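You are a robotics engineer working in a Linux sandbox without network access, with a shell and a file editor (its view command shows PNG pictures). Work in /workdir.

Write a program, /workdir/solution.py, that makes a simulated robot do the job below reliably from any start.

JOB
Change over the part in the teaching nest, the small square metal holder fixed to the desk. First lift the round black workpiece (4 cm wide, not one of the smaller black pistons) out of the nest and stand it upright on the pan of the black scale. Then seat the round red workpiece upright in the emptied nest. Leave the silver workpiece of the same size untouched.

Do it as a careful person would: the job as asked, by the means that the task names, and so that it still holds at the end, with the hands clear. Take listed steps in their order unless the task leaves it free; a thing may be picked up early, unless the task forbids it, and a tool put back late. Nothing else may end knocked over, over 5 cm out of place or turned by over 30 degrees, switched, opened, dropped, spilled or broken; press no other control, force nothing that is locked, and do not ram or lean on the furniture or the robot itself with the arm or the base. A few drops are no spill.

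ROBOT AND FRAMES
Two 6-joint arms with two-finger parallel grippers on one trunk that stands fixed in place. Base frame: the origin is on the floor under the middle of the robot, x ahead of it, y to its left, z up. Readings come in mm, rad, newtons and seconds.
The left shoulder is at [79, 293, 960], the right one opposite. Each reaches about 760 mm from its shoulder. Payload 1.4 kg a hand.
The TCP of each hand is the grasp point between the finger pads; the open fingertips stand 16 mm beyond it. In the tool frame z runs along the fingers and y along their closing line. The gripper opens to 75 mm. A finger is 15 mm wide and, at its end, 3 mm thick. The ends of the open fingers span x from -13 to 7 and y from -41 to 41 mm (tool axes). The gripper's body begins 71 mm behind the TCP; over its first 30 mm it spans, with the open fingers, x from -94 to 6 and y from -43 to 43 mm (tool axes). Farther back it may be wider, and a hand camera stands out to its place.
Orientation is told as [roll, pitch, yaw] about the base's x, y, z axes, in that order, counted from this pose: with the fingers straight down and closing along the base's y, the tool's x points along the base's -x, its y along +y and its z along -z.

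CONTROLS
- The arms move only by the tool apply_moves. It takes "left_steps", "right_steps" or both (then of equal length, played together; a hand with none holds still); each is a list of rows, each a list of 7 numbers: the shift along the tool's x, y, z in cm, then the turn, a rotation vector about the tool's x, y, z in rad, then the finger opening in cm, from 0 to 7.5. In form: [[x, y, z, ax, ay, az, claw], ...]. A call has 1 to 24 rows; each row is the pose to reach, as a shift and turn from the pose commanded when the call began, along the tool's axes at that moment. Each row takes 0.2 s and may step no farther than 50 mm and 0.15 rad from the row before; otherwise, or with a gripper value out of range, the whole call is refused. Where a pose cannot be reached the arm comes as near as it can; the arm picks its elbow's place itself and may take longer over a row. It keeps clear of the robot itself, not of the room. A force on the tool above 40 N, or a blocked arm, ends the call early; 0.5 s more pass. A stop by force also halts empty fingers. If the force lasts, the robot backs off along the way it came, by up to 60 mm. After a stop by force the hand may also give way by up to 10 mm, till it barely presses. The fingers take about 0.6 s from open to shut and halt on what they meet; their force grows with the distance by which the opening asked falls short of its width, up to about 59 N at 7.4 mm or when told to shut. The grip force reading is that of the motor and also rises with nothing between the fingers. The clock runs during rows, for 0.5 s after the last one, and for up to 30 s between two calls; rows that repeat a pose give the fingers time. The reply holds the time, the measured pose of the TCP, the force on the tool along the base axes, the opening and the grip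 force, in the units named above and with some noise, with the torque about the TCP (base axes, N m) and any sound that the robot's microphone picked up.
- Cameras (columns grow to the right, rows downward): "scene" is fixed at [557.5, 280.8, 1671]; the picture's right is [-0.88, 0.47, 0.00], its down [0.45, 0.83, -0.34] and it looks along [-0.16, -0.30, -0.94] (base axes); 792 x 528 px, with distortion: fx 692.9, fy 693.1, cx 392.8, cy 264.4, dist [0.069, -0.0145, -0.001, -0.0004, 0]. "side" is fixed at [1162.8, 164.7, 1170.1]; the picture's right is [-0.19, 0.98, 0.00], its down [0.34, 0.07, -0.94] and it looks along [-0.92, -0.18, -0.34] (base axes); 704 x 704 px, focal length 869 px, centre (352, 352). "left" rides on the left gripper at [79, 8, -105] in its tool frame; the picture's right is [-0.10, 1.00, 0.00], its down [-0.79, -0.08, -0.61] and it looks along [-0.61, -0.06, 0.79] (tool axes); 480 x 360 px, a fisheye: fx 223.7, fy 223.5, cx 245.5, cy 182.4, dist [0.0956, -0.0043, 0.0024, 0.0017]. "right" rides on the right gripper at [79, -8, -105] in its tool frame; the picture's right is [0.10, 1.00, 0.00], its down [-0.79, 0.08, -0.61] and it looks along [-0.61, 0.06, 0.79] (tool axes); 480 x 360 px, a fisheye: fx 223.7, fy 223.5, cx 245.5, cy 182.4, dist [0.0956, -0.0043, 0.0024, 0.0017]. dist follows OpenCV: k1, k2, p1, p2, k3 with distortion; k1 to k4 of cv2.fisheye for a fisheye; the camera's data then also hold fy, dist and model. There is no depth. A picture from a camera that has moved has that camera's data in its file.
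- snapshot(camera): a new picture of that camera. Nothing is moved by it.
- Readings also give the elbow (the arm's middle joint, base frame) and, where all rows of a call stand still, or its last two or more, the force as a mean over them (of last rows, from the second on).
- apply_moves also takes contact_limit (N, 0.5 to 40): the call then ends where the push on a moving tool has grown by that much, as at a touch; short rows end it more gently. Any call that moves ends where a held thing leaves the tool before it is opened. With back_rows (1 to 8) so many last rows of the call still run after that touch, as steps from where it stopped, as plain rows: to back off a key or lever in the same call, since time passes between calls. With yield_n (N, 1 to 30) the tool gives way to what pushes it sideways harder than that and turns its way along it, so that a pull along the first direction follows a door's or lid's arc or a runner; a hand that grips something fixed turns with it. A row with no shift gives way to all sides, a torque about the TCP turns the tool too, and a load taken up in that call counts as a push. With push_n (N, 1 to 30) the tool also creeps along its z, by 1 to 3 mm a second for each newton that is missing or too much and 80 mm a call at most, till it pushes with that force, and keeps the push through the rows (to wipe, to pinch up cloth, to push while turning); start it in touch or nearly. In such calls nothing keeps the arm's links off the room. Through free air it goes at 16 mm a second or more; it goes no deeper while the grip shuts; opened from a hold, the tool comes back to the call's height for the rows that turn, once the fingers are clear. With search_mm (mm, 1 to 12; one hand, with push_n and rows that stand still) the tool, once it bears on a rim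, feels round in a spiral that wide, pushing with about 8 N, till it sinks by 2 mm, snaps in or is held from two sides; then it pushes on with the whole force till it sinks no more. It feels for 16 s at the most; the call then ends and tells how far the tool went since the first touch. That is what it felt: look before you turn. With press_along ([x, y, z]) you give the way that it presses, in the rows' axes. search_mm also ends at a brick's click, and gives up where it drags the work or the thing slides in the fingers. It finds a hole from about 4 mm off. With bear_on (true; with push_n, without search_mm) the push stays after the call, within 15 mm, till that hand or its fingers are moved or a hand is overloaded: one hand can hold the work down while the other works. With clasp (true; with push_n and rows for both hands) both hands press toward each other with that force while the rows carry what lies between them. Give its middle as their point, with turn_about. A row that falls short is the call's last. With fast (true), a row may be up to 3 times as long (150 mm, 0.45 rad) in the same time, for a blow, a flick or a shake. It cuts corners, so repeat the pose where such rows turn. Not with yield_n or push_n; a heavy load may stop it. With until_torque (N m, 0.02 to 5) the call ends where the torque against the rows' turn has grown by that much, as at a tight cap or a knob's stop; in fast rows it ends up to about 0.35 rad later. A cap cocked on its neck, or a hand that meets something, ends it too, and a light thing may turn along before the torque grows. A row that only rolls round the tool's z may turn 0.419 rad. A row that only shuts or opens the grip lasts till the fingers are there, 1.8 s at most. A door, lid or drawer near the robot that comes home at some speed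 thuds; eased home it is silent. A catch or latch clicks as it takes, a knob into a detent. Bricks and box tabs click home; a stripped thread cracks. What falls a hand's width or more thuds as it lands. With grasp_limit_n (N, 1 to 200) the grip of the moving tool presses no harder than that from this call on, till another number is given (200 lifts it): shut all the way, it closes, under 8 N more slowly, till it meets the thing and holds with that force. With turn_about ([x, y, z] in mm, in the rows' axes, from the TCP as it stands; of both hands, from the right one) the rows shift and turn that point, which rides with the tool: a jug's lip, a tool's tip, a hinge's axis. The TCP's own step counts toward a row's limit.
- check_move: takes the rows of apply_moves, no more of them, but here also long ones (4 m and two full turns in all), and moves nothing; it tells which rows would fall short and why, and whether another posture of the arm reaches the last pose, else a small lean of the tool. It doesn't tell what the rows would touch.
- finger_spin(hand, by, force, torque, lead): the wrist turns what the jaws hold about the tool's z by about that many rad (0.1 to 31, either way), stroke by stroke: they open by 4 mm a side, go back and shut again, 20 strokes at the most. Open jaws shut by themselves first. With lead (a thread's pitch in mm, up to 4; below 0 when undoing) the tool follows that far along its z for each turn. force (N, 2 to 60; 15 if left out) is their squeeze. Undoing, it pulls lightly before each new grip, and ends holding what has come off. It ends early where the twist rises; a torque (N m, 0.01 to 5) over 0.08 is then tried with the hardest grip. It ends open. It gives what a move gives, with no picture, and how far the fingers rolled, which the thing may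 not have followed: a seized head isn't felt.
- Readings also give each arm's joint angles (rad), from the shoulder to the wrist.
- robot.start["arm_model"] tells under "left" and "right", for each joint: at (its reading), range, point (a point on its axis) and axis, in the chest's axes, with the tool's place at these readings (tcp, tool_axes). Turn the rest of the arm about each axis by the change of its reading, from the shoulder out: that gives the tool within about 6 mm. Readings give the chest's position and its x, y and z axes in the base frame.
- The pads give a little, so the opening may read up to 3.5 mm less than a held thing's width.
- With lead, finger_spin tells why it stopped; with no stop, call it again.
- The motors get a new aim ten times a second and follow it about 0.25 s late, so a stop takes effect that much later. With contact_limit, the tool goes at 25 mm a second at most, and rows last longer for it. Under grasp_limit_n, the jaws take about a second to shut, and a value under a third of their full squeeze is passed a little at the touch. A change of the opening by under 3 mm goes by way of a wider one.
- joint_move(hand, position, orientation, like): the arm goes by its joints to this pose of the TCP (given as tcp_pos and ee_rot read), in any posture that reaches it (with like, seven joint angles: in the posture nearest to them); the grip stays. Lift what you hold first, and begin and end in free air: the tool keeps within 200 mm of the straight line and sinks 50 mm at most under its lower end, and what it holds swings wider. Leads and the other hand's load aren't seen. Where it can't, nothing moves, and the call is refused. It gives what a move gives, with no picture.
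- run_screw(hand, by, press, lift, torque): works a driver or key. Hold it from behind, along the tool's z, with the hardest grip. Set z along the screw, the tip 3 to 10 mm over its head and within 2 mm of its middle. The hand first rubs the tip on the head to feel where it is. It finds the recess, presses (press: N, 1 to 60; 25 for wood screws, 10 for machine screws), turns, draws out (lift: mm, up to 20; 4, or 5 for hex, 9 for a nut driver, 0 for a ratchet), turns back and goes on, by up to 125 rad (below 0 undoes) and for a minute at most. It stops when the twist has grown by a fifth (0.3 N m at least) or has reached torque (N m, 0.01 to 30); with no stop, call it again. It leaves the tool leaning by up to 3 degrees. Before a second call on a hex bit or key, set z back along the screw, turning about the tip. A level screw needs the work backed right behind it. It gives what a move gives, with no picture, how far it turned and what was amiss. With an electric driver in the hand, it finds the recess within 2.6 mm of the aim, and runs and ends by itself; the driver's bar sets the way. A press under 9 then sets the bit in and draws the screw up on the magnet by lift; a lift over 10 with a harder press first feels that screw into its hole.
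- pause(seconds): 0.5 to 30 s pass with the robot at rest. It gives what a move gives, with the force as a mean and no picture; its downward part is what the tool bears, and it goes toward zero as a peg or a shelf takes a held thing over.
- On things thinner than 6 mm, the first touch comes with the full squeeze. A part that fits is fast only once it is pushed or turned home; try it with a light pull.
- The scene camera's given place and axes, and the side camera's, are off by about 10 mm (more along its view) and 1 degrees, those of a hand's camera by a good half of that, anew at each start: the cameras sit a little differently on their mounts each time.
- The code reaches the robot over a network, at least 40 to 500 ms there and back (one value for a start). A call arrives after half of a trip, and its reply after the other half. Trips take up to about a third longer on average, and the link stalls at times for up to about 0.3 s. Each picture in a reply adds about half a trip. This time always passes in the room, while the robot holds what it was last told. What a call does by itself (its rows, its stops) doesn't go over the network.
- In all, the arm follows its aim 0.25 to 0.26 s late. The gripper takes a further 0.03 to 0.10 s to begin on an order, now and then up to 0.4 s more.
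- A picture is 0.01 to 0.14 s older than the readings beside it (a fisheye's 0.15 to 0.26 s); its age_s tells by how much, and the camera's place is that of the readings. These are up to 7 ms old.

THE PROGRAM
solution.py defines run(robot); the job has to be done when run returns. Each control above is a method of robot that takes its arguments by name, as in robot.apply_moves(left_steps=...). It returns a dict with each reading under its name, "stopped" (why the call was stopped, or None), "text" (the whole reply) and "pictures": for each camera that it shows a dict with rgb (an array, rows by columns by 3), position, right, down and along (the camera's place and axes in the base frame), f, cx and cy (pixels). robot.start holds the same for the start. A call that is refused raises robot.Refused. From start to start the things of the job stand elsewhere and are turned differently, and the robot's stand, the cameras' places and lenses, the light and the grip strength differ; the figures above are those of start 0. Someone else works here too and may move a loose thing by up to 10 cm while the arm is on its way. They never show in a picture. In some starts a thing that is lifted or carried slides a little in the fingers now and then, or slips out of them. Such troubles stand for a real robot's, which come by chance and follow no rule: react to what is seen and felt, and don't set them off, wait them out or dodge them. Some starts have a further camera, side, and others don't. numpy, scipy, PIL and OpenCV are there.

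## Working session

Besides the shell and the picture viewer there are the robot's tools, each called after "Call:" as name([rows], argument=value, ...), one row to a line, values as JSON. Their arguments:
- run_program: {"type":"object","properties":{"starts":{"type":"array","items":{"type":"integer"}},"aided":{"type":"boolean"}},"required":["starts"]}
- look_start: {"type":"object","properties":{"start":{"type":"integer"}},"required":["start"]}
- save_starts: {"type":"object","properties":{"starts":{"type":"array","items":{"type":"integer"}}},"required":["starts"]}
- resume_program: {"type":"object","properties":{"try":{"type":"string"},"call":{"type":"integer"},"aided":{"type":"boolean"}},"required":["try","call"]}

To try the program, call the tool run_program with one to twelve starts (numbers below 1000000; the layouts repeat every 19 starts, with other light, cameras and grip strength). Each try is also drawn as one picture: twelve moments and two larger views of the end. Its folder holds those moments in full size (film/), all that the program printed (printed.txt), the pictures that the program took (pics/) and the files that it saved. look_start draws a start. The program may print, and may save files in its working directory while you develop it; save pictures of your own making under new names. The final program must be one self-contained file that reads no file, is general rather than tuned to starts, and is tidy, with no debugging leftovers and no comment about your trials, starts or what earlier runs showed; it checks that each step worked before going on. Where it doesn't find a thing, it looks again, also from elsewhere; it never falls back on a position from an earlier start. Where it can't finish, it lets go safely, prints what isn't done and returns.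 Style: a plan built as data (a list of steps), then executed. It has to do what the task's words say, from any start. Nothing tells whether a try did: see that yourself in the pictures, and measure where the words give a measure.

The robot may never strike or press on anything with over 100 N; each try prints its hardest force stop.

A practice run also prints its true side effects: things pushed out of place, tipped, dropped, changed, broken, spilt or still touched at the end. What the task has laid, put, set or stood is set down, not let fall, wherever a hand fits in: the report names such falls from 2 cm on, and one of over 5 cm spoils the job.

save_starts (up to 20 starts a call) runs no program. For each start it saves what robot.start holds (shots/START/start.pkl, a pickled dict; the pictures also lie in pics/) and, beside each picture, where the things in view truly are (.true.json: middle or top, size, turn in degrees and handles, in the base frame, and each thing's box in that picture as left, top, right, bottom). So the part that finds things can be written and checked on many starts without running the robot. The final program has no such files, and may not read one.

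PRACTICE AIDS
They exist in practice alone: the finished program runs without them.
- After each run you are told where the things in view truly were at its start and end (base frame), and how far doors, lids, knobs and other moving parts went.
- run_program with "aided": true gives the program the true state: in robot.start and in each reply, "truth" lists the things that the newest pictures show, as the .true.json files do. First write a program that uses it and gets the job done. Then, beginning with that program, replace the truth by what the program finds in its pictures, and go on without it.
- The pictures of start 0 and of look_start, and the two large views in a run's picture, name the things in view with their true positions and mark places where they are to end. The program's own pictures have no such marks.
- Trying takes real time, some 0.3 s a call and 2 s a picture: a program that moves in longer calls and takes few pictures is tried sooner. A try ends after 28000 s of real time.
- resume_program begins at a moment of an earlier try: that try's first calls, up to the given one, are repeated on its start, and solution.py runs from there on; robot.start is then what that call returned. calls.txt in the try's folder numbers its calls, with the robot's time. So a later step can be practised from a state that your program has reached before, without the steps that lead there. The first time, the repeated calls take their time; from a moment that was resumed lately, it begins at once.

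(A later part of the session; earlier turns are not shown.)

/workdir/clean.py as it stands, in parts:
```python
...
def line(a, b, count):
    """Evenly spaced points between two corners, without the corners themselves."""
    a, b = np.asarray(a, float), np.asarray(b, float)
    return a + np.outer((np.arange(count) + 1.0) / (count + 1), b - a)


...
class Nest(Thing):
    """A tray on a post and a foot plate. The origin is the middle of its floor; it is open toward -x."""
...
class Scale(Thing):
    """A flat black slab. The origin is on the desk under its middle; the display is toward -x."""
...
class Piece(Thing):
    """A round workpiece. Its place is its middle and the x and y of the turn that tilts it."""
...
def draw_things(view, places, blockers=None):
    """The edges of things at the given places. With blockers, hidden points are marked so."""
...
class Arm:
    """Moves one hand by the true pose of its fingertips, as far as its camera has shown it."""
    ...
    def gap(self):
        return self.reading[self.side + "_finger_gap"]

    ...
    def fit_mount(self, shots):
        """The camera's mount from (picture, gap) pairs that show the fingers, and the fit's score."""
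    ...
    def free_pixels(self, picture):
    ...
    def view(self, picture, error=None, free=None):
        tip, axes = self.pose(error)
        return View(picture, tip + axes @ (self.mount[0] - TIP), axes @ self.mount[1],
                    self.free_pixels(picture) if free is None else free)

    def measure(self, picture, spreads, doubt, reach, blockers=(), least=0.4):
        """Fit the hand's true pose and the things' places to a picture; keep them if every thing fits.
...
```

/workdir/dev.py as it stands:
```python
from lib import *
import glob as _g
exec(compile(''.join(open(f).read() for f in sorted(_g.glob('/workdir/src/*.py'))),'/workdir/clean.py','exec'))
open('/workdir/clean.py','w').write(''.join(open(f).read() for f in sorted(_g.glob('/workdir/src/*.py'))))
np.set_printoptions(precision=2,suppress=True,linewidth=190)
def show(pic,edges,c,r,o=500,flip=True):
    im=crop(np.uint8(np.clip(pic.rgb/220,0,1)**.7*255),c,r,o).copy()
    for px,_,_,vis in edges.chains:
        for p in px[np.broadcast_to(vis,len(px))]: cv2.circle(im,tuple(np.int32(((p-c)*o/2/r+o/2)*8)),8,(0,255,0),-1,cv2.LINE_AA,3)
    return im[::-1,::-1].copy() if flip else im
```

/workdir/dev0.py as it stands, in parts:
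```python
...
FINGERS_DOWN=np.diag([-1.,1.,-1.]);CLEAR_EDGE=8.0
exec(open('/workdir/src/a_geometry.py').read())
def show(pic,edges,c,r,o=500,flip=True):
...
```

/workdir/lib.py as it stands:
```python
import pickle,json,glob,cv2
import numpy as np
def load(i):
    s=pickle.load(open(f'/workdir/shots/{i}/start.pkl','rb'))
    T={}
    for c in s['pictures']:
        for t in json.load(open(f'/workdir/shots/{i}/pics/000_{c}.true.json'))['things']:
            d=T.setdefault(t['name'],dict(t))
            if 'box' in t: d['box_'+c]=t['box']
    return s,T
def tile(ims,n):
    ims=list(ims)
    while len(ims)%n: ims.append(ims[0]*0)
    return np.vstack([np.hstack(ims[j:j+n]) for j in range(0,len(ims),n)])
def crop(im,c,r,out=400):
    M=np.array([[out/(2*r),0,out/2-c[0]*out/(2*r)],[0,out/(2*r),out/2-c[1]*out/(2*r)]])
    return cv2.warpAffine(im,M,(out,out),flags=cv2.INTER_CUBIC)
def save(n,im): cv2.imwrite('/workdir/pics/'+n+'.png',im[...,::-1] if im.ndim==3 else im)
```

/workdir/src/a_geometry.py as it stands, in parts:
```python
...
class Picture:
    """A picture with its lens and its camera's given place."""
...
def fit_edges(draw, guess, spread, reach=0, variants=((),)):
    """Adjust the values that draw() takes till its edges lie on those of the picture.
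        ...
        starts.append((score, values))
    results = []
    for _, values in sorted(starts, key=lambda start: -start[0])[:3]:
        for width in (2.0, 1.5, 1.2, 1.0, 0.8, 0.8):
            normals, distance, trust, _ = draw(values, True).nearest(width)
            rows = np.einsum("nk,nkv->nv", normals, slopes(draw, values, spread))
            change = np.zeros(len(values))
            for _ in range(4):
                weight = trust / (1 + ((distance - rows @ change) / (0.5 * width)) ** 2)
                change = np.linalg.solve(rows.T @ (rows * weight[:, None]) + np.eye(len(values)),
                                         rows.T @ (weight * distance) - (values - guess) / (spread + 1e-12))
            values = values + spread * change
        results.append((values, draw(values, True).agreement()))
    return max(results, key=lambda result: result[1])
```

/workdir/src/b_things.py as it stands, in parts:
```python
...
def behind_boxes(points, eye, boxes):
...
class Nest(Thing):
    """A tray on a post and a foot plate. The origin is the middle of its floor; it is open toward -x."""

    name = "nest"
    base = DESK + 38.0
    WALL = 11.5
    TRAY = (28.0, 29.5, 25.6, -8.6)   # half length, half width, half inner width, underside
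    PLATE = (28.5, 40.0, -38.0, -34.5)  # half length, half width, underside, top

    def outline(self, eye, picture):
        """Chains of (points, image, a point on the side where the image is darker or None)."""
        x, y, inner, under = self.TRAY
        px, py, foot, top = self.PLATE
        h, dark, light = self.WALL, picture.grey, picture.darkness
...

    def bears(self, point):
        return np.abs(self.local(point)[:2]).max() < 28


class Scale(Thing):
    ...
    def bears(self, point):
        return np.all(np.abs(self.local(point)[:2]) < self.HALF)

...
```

```bash
cd /workdir && python - <<'E'
import re
s=open('src/a_geometry.py').read()
s=s.replace("weight = trust / (1 + ((distance - rows @ change) / (0.5 * width)) ** 2)","weight = trust / (1 + ((distance - rows @ change) / (0.5 * width)) ** 2) / (0.6 * width) ** 2")
open('src/a_geometry.py','w').write(s)
E
cat > cal2.py <<'E'
from dev import *
class R: pass
D=[];ims=[]
for st in (0,2,3,8,13,15):
    L=pickle.load(open(f'runs/004_start{st}/log.pkl','rb'));T={t['name']:t for t in L[0]['truth']}
    rb=R();rb.start=L[0];arm=Arm(rb,'left');shots=[];k=0
    n=Nest();b=Piece('black',22.5);tn=np.array(T['teaching nest on the desk']['top']);tb=np.array(T['black workpiece']['centre'])
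    b.place=np.r_[tb[:2],799.25,0,0];n.place=np.r_[tn[:2],0];sc=Scale();sc.place=np.r_[T['parts scale']['centre'][:2],0]
    for r in L:
        if r['kind']!='snap': arm.reading=r;continue
        if 'left' not in r['pictures']: continue
        pic=Picture(r['pictures']['left'])
        if r['tag']=='cal':
            shots.append((pic,arm.gap()))
            if len(shots)==2: arm.mount,_=arm.fit_mount(shots)
        if r['tag']=='nest' and k<4:
            ok=arm.measure(pic,{n:[0]*3,b:[0]*5},[(18,.05),(8,.03),(8,.03),(8,.03)][k],[45,14,8,6][k]);k+=1
            e0=arm.error.copy()
            ok=arm.measure(pic,{n:[0]*3,b:[0]*5,sc:[0]*3},(8,.03),0,least=0)
            free=arm.free_pixels(pic)
            n2=Nest();n2.place=n.place;b2=Piece('black',22.5)
            def draw(v,full):
                n2.WALL=v[6];n2.TRAY=v[7:11];n2.PLATE=v[11:15];b2.height=v[15]
                return draw_things(arm.view(pic,v[:6],free),{n2:n.place,b2:np.r_[tb[:2]+v[16:18],788+v[15]/2,0,0],sc:sc.place},() if full else None)
            v=np.r_[arm.error,Nest.WALL,Nest.TRAY,Nest.PLATE,22.5,0,0]
            v,s=fit_edges(draw,v,[8,8,8,.03,.03,.03]+[1]*10+[0,0])
            print(st,k,tb[:2]-tn[:2],np.round(e0[:3],1),np.round(np.degrees(e0[3:]),1),np.round(arm.error[:3],1),np.round(np.degrees(arm.error[3:]),1),np.round(v[:3],1),np.round(v[6:16],1),round(s,2));D.append(v[6:])
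            if k==3: ims.append(show(pic,draw(v,True),np.array([235,85]),85,520))
print(np.mean(D,0),np.std(D,0),sep='\n');save('a',tile(ims,3))
E
python cal2.py
```

```text
0 1 [0. 0.] [-6.7  4.6 -7.9] [-1.5  0.2 -0.6] [-1.8  6.4 -2.6] [-0.3  2.2 -0.7] [-2.1  6.8 -2.3] [ 10.1  26.1  30.   25.2 -11.3  29.7  40.2 -38.9 -34.9  22.3] 0.77
0 2 [0. 0.] [4.5 7.8 1.4] [ 1.7  5.3 -1.3] [-0.6  5.4 -2.1] [-0.6  2.7 -1.1] [-0.1  6.4 -3.8] [ 10.   26.2  29.6  25.2 -11.3  27.3  40.7 -36.1 -33.   21.6] 0.74
0 3 [0. 0.] [ 1.2  5.9 -0.1] [-1.1  5.2 -0.7] [-1.6  7.3 -0.3] [-1.4  3.4 -1.5] [-1.4  8.  -0.4] [  9.8  26.3  30.6  25.9 -11.7  28.1  39.8 -36.9 -33.1  23.1] 0.72
0 4 [0. 0.] [ 1.3  6.5 -1.2] [-1.   4.9 -0.9] [-0.7  7.8 -0.9] [-1.1  3.4 -1.5] [-0.5  7.9 -1.1] [  9.9  26.2  30.4  25.8 -11.7  28.2  39.7 -37.  -33.2  23. ] 0.72
2 1 [ 0. -5.] [-20.2   9.6 -18.2] [-1.2 -1.2 -0.8] [-7.5 10.4 -7.1] [ 0.6  3.5 -1.4] [-8.4 10.5 -7.2] [ 11.9  26.8  29.9  25.1 -11.3  30.   40.2 -39.6 -35.1  21.8] 0.74
2 2 [ 0. -5.] [ -6.5   7.5 -14.2] [-0.8  0.2 -0.6] [ -0.8   8.  -10.2] [ 0.4  3.9 -1.4] [ -2.9   9.2 -10.1] [ 10.1  26.9  29.8  25.4 -10.8  29.9  40.4 -39.6 -35.5  21.9] 0.77
2 3 [ 0. -5.] [-4.4 10.6 -7.2] [-0.4  4.1 -1.1] [-5.1 11.5 -7. ] [-0.3  3.7 -1.6] [-2.  10.5 -8.6] [  9.6  27.2  30.4  25.4 -10.6  28.2  39.2 -36.5 -34.4  22.7] 0.73
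2 4 [ 0. -5.] [-3.9 11.7 -8.1] [-0.2  3.9 -1.1] [-4.  12.3 -8.4] [-0.1  3.5 -1.6] [-1.3 11.1 -9.4] [  9.6  27.2  30.4  25.3 -10.5  28.4  39.2 -36.4 -34.6  22.4] 0.71
3 1 [0. 0.] [-13.7  -3.1   2.5] [-1.  -6.7  1.3] [-7.5 -0.7 10.3] [ 0.3 -4.   1.7] [-8.3 -0.3 10.7] [ 10.1  26.3  30.   25.6 -11.2  30.   40.4 -39.2 -34.7  22.3] 0.75
3 2 [0. 0.] [-9.6 -2.3  8. ] [-0.8 -5.8  1.2] [-4.2 -3.1 10.8] [-0.3 -3.   0.7] [-5.8 -2.1 11.8] [ 10.2  26.1  30.1  25.6 -11.1  29.8  40.8 -39.3 -35.6  22. ] 0.75
3 3 [0. 0.] [-1.1 -0.1 11.9] [ 1.6 -0.3  0.6] [-9.6 -1.  13.6] [-1.3 -2.9  0.5] [-6.9 -0.7 12.2] [ 10.   26.5  30.4  25.8 -11.1  27.9  39.8 -36.7 -33.9  22.5] 0.72
3 4 [0. 0.] [-7.2 -1.3 12.4] [-0.6 -1.8  1.4] [-9.3 -0.1 12.4] [-1.  -3.1  0.7] [-7.5  0.1 11.7] [ 10.   26.6  30.6  25.8 -10.9  27.9  40.  -36.9 -33.5  22.8] 0.73
8 1 [0. 0.] [-7.6  9.9 -8.8] [-0.1  1.3 -0.2] [-0.2  7.3 -4.9] [ 0.6  3.8 -0.9] [ 1.1  9.3 -8.2] [ 10.   26.   29.3  24.7 -11.2  29.1  39.5 -38.8 -35.1  20.8] 0.7
8 2 [0. 0.] [ 0.5 12.7 -6.4] [1.5 4.  0.1] [-0.1 11.6 -7.6] [0.9 3.4 0.2] [ 0.  12.6 -8.3] [  9.6  26.1  29.8  24.9 -11.1  29.9  40.1 -39.5 -35.5  21.7] 0.74
8 3 [0. 0.] [-1.  11.7 -4.1] [-0.4  6.1  1.1] [-4.2 15.8 -5. ] [ 0.2  3.6 -0.1] [-3.1 14.9 -4.8] [ 12.8  26.1  27.6  27.3 -12.2  28.2  39.5 -37.  -33.5  23.3] 0.68
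8 4 [0. 0.] [ 0.1 13.2 -5.5] [-0.2  6.3  0.9] [-3.  16.8 -6. ] [ 0.4  3.6 -0. ] [-1.  15.5 -7.2] [ 11.9  26.6  27.7  25.2 -11.6  28.1  39.3 -37.  -33.8  22.5] 0.65
13 1 [0. 0.] [-7.6 -1.6 -4. ] [-3.8 -2.4  2. ] [-3.7  2.3  3.4] [-2.4 -0.5  2.5] [-5.3  2.2  5.2] [ 10.2  26.6  30.1  25.4 -10.7  30.   40.4 -39.3 -34.9  22.9] 0.83
13 2 [0. 0.] [-0.9 -1.5  1.3] [-2.6  0.6  1.9] [-1.1 -1.   1. ] [-2.4  0.4  1.9] [-2.3  0.2  0.5] [ 10.   26.9  29.7  25.2 -10.1  29.3  39.7 -38.8 -34.9  22.2] 0.82
13 3 [0. 0.] [-1.2 -1.9  1.8] [-3.1  0.7  1.7] [-2.1 -0.6  1.5] [-2.6  0.4  1.8] [-1.9 -0.2  0.8] [  9.7  26.7  29.6  25.  -10.   29.3  39.6 -38.5 -34.7  22.1] 0.8
13 4 [0. 0.] [-0.8 -1.2  1.9] [-2.7  1.3  1.5] [-1.4 -0.8  1.3] [-2.5  0.6  1.8] [-1.6 -0.4  0.8] [ 10.4  26.6  29.8  25.1  -9.8  29.2  39.5 -38.5 -34.5  22.2] 0.76
15 1 [-6. -4.] [-11.6   2.5  -0.1] [-0.3 -2.5 -2.8] [-6.2  4.5  4.5] [ 0.7 -0.7 -2.4] [-7.9  4.4  4.4] [ 11.2  26.8  30.   25.7 -11.2  30.   40.  -39.2 -35.   22. ] 0.68
15 2 [-6. -4.] [-7.5  2.7  1.2] [-0.1 -1.9 -2. ] [-3.8  2.6  3.1] [ 0.4  0.2 -2.6] [-5.6  3.7  2.8] [  9.7  26.7  30.1  25.3 -10.7  29.8  40.4 -39.5 -35.5  21.7] 0.78
15 3 [-6. -4.] [-4.8  3.2  1.6] [ 0.1 -1.3 -2.1] [-11.6   5.7   5.5] [-0.6  0.  -2.7] [-5.7  4.9  2.9] [  9.7  26.7  30.2  25.5 -10.6  28.1  39.4 -36.  -34.5  22.2] 0.7
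15 4 [-6. -4.] [-7.1  9.7  3. ] [ 3.1  0.3 -2.7] [-9.5  8.2  3.9] [-0.  -0.  -2.7] [-5.1  5.6  2.7] [ 10.1  26.3  25.8  25.6 -10.5  28.4  39.6 -35.5 -34.4  22.7] 0.68
[ 10.27  26.52  29.67  25.46 -10.97  28.95  39.89 -37.95 -34.48  22.28   0.     0.  ]
[0.81 0.35 1.09 0.49 0.55 0.87 0.47 1.35 0.78 0.55 0.   0.  ]
```

View /workdir/pics/a.png

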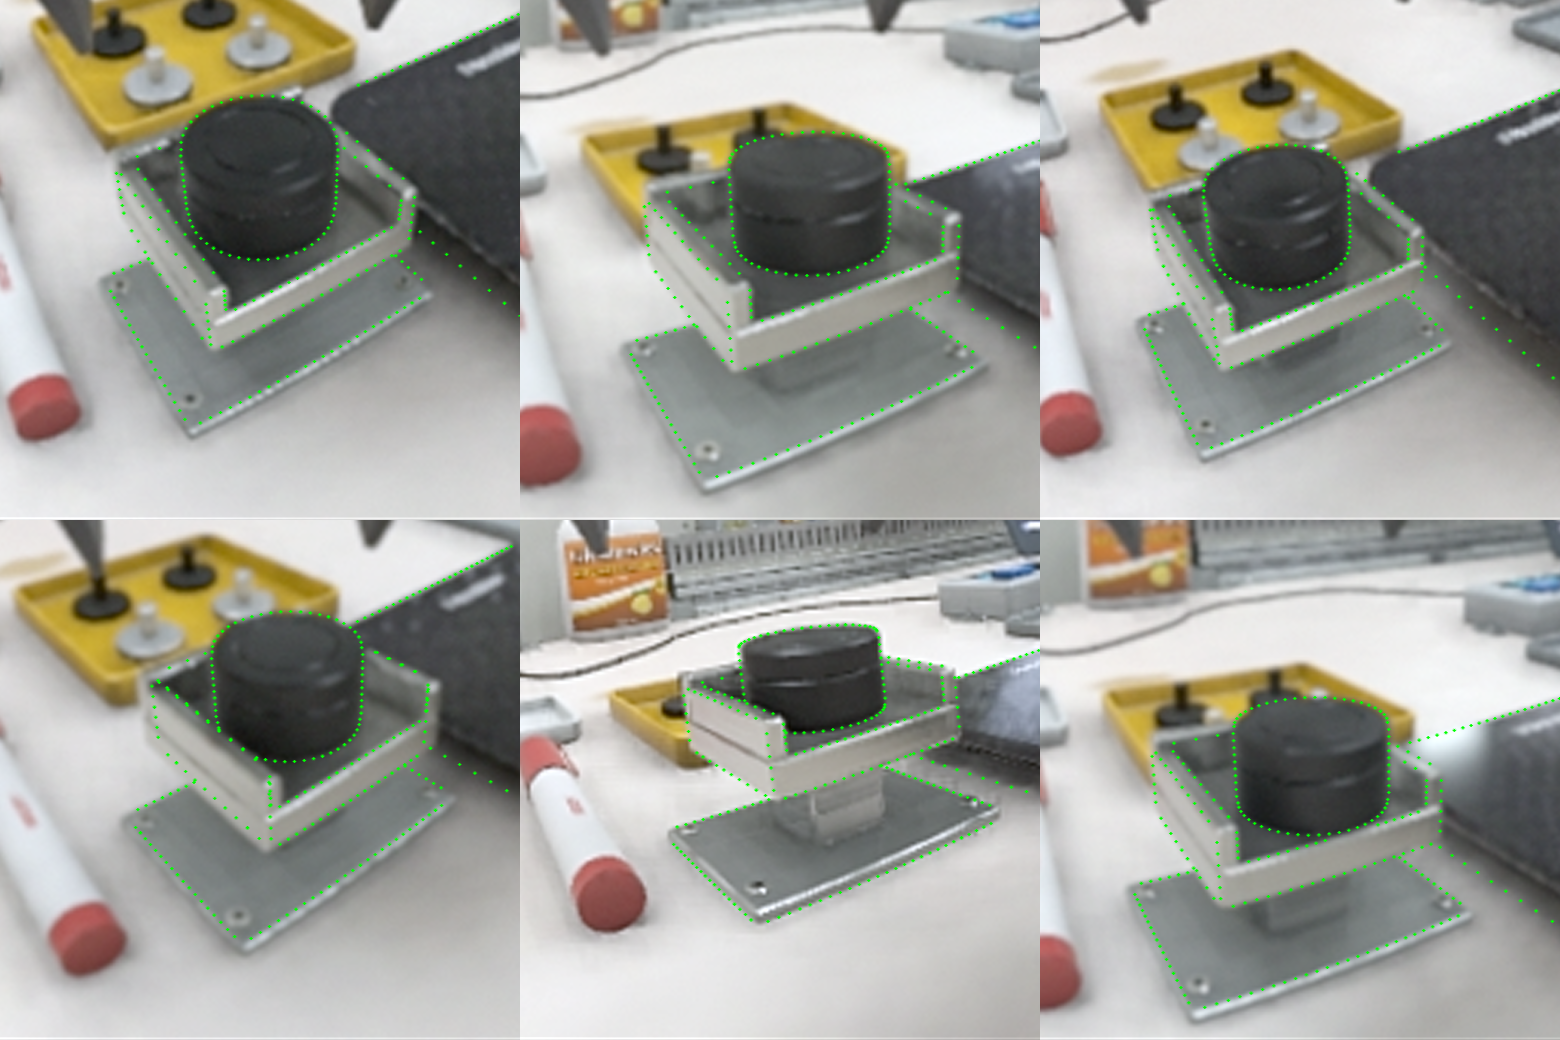

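```bash
cd /workdir && python - <<'E'
s=open('src/b_things.py').read()
a=s.index('    WALL = 11.5');b=s.index('    def bears(self, point):\n        return np.abs(self.local')
s=s[:a]+'''    WALL = 10.0
    TRAY = (-26.0, 29.0, 30.0, 25.6, -10.5)  # front, back, half width, half inner width, underside
    PLATE = (29.0, 39.5, -34.0)              # half length, half width, top

    def outline(self, eye, picture):
        """Chains of (points, image, a point on the side where the image is darker or None)."""
        front, back, y, inner, under = self.TRAY
        px, py, top = self.PLATE
        h, dark, light = self.WALL, picture.grey, picture.darkness
        aslant = eye[2] < 1.2 * np.hypot(eye[0], eye[1])  # from above the metal may glare
        edges = [((front, -y, under), (front, y, under), 20, light, (front, 0, -4)),
                 ((front, -inner, 0), (front, inner, 0), 20, light, (front, 0, -4)),
                 ((back, -y, h), (back, y, h), 8, dark, None)]
        for s in (-1, 1):
            edges += [((front, s * y, under), (back, s * y, under), 10, dark, None),
                      ((front, s * y, h), (back, s * y, h), 10, dark, None),
                      ((front, s * inner, h), (inner, s * inner, h), 10, dark, None),
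                      ((front, s * y, under), (front, s * y, h), 6, dark, None),
                      ((back, s * y, under), (back, s * y, h), 6, dark, None),
                      ((front, s * inner, 0), (front, s * inner, h), 5, light, (front, s * y, h / 2)),
                      ((s * px, -py, top), (s * px, py, top), 26, dark, (0, 0, top)),
                      ((-px, s * py, top), (px, s * py, top), 18, dark, (0, 0, top))]
        return [(line(a, b, count), image, inside if aslant else None) for a, b, count, image, inside in edges]

    def hides(self, points, eye, own):
        front, back, y, inner, under = self.TRAY
        return behind_boxes(points, eye, [
            ((front, -y, under), (back, y, 0)), ((inner, -y, -1), (back, y, self.WALL)),
            ((front, inner, -1), (back, y, self.WALL)), ((front, -y, -1), (back, -inner, self.WALL)),
            ((-12, -12, -38), (12, 12, under))])

'''+s[b:]
open('src/b_things.py','w').write(s)
s=open('cal2.py').read()
s=s.replace("n2.TRAY=v[7:11];n2.PLATE=v[11:15]","n2.TRAY=v[7:12];n2.PLATE=v[12:15]")
open('cal2.py','w').write(s)
E
python cal2.py
```

```text
0 1 [0. 0.] [ 0.  12.3 -4.1] [ 1.4  1.7 -0.2] [-9.  13.1  3.9] [-0.1  1.6  0.8] [-15.7   8.8  12.4] [ 10.3 -26.6  28.8  31.8  26.5 -12.3  30.6  38.7 -34.2  25.2] 0.71
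0 2 [0. 0.] [-1.5  7.9 -0.8] [ 0.   2.6 -0.6] [-1.2  5.9 -1.1] [-0.8  2.8 -1.2] [ 0.   6.5 -3.5] [  9.6 -25.8  28.3  29.5  25.2 -11.6  28.6  41.3 -33.8  21.8] 0.75
0 3 [0. 0.] [ 0.2  7.7 -2.2] [-0.4  2.8 -0.7] [ 0.3  7.3 -2.2] [-0.7  3.  -1.1] [-0.8  7.8 -0.9] [ 10.1 -26.   29.6  30.2  25.9 -11.9  29.3  39.9 -34.2  23. ] 0.72
0 4 [0. 0.] [ 0.4  7.5 -2.4] [-0.4  2.8 -0.8] [ 0.6  7.4 -2.4] [-0.7  2.9 -1.1] [-0.1  7.7 -1.6] [  9.9 -26.1  29.   30.2  25.8 -11.8  29.2  39.9 -34.3  22.8] 0.72
2 1 [ 0. -5.] [-6.4 20.4 -8.5] [ 3.4  2.9 -1. ] [-12.2  14.1  -3. ] [ 0.7  3.3 -0.7] [-15.6  12.6  -0.4] [  9.6 -26.8  28.1  30.5  25.9 -12.1  29.9  43.3 -34.   23.4] 0.7
2 2 [ 0. -5.] [ -2.4  11.  -10.4] [ 1.3  3.2 -1.2] [-1.9  9.4 -9.8] [ 0.5  3.8 -1.4] [-4.6  9.7 -8.7] [ 10.  -26.8  28.8  30.2  25.6 -11.   29.3  39.7 -35.1  22.4] 0.76
2 3 [ 0. -5.] [ 0.5 10.6 -9.6] [ 1.3  3.4 -1.1] [ 0.4 10.1 -9.4] [ 0.8  3.6 -1.2] [-1.9 10.6 -8.6] [  9.6 -26.9  29.6  30.3  25.4 -10.7  29.5  39.7 -35.   22.8] 0.73
2 4 [ 0. -5.] [ 0.6 11.  -9.9] [ 1.2  3.3 -1.2] [ 0.7 10.6 -9.9] [ 0.8  3.5 -1.2] [-1.3 11.2 -9.2] [  9.6 -26.9  29.1  30.2  25.3 -10.6  29.5  39.7 -35.1  22.5] 0.72
3 1 [0. 0.] [-5.7  3.6 10.1] [ 1.5 -3.9  1.5] [-7.7 -0.1 10.7] [ 0.3 -3.9  1.5] [-8.3 -0.3 10.8] [  9.8 -26.2  29.   30.   25.6 -11.5  29.   41.6 -33.9  22.2] 0.75
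3 2 [0. 0.] [-6.5  0.3 11.2] [ 0.6 -3.7  1.1] [-6.  -1.7 11.9] [-0.2 -3.1  0.9] [-5.9 -2.2 12. ] [ 10.1 -26.   29.4  30.2  25.7 -11.3  28.7  41.9 -34.7  22. ] 0.75
3 3 [0. 0.] [-5.6 -0.  10.8] [ 0.3 -3.4  1.2] [-5.2 -0.7 10.9] [-0.1 -3.1  1. ] [-5.7 -0.8 11.1] [ 10.  -26.2  29.6  30.2  25.6 -11.1  29.   39.6 -34.7  22.2] 0.72
3 4 [0. 0.] [-5.7 -0.2 10.4] [ 0.1 -3.3  1.2] [-5.4 -0.4 10.3] [-0.1 -3.1  1.1] [-7.6  0.2 12. ] [  9.5 -26.3  28.6  30.7  25.9 -11.1  29.5  40.4 -34.6  22.9] 0.73
8 1 [0. 0.] [-3.8 15.3 -3. ] [1.6 2.9 0.3] [-2.6  7.8 -2.3] [ 0.3  4.  -1. ] [ 1.6  9.2 -9.1] [  9.3 -25.7  28.5  28.7  24.2 -11.8  28.   40.4 -34.5  20.7] 0.7
8 2 [0. 0.] [-1.6 15.1 -6.2] [1.6 3.2 0.7] [-1.1 12.7 -6.4] [ 0.6  3.7 -0. ] [-0.6 12.7 -7.3] [  9.6 -26.   29.4  29.8  24.9 -11.6  28.6  39.  -34.5  21.8] 0.72
8 3 [0. 0.] [-0.3 14.3 -7.4] [1.5 3.3 0.7] [-0.5 13.6 -7.4] [0.8 3.5 0.1] [-1.9 14.5 -6.2] [  9.8 -26.3  30.   29.9  25.5 -11.8  29.2  40.2 -34.8  22.7] 0.72
8 4 [0. 0.] [ 0.6 14.5 -8.1] [1.5 3.5 0.7] [ 0.4 14.3 -8.1] [0.9 3.5 0.2] [-0.5 15.2 -7.3] [  9.7 -26.2  29.7  30.   25.7 -11.6  29.2  40.1 -34.5  22.6] 0.72
13 1 [0. 0.] [-1.2  2.7  4.4] [-2.1  0.2  2.1] [-4.2  2.5  5.6] [-2.6 -0.1  2.2] [-6.   1.8  6.3] [  9.9 -26.5  29.2  30.3  25.4 -11.1  29.2  39.5 -34.2  23. ] 0.79
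13 2 [0. 0.] [-2.7  2.2  0.4] [-1.6 -0.2  2. ] [-2.3  1.   1. ] [-2.1  0.2  2.1] [-4.2  1.4  1.5] [  9.9 -26.5  29.4  29.8  25.4 -10.4  29.1  39.5 -34.7  22.5] 0.84
13 3 [0. 0.] [-2.3  1.4  0.8] [-1.8 -0.2  1.9] [-2.1  0.6  1.2] [-2.1  0.1  2.1] [-3.7  1.   1.6] [  9.8 -26.5  28.9  29.8  25.3 -10.3  29.2  39.5 -34.7  22.5] 0.81
13 4 [0. 0.] [-1.6  0.7  0.7] [-1.7 -0.   2. ] [-1.5  0.3  1. ] [-2.   0.3  2.2] [-3.1  0.8  1.3] [ 10.1 -26.3  29.4  29.7  25.4 -10.3  29.2  39.5 -34.6  22.6] 0.77
15 1 [-6. -4.] [-5.1 12.   3.6] [ 2.9 -1.  -3. ] [-10.5   7.9   6.2] [ 1.  -1.1 -1.9] [-13.9   6.4   8.3] [ 10.4 -26.8  29.2  30.4  26.1 -12.   29.7  42.5 -34.   22.7] 0.67
15 2 [-6. -4.] [-6.1  5.5  3.3] [ 1.  -0.3 -2.5] [-5.8  4.1  3.8] [ 0.4  0.1 -2.5] [-6.9  4.1  3.9] [  9.6 -26.4  28.5  30.4  25.5 -10.9  29.   40.  -34.9  22.1] 0.75
15 3 [-6. -4.] [-4.9  5.2  2.7] [ 1.  -0.1 -2.6] [-4.6  4.6  2.7] [ 0.6  0.1 -2.5] [-5.5  4.8  3. ] [  9.6 -26.3  29.5  30.1  25.5 -10.7  29.   39.7 -34.8  22.4] 0.71
15 4 [-6. -4.] [-3.8  5.5  2.1] [ 1.  -0.1 -2.5] [-3.6  5.1  2.1] [ 0.7  0.1 -2.5] [-4.4  5.4  2.4] [ 10.  -26.2  29.8  30.1  25.5 -10.5  29.1  39.7 -34.6  22.5] 0.69
[  9.82 -26.35  29.14  30.13  25.53 -11.26  29.19  40.22 -34.51  22.55   0.     0.  ]
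[0.26 0.32 0.48 0.52 0.41 0.6  0.48 1.09 0.37 0.77 0.   0.  ]
```

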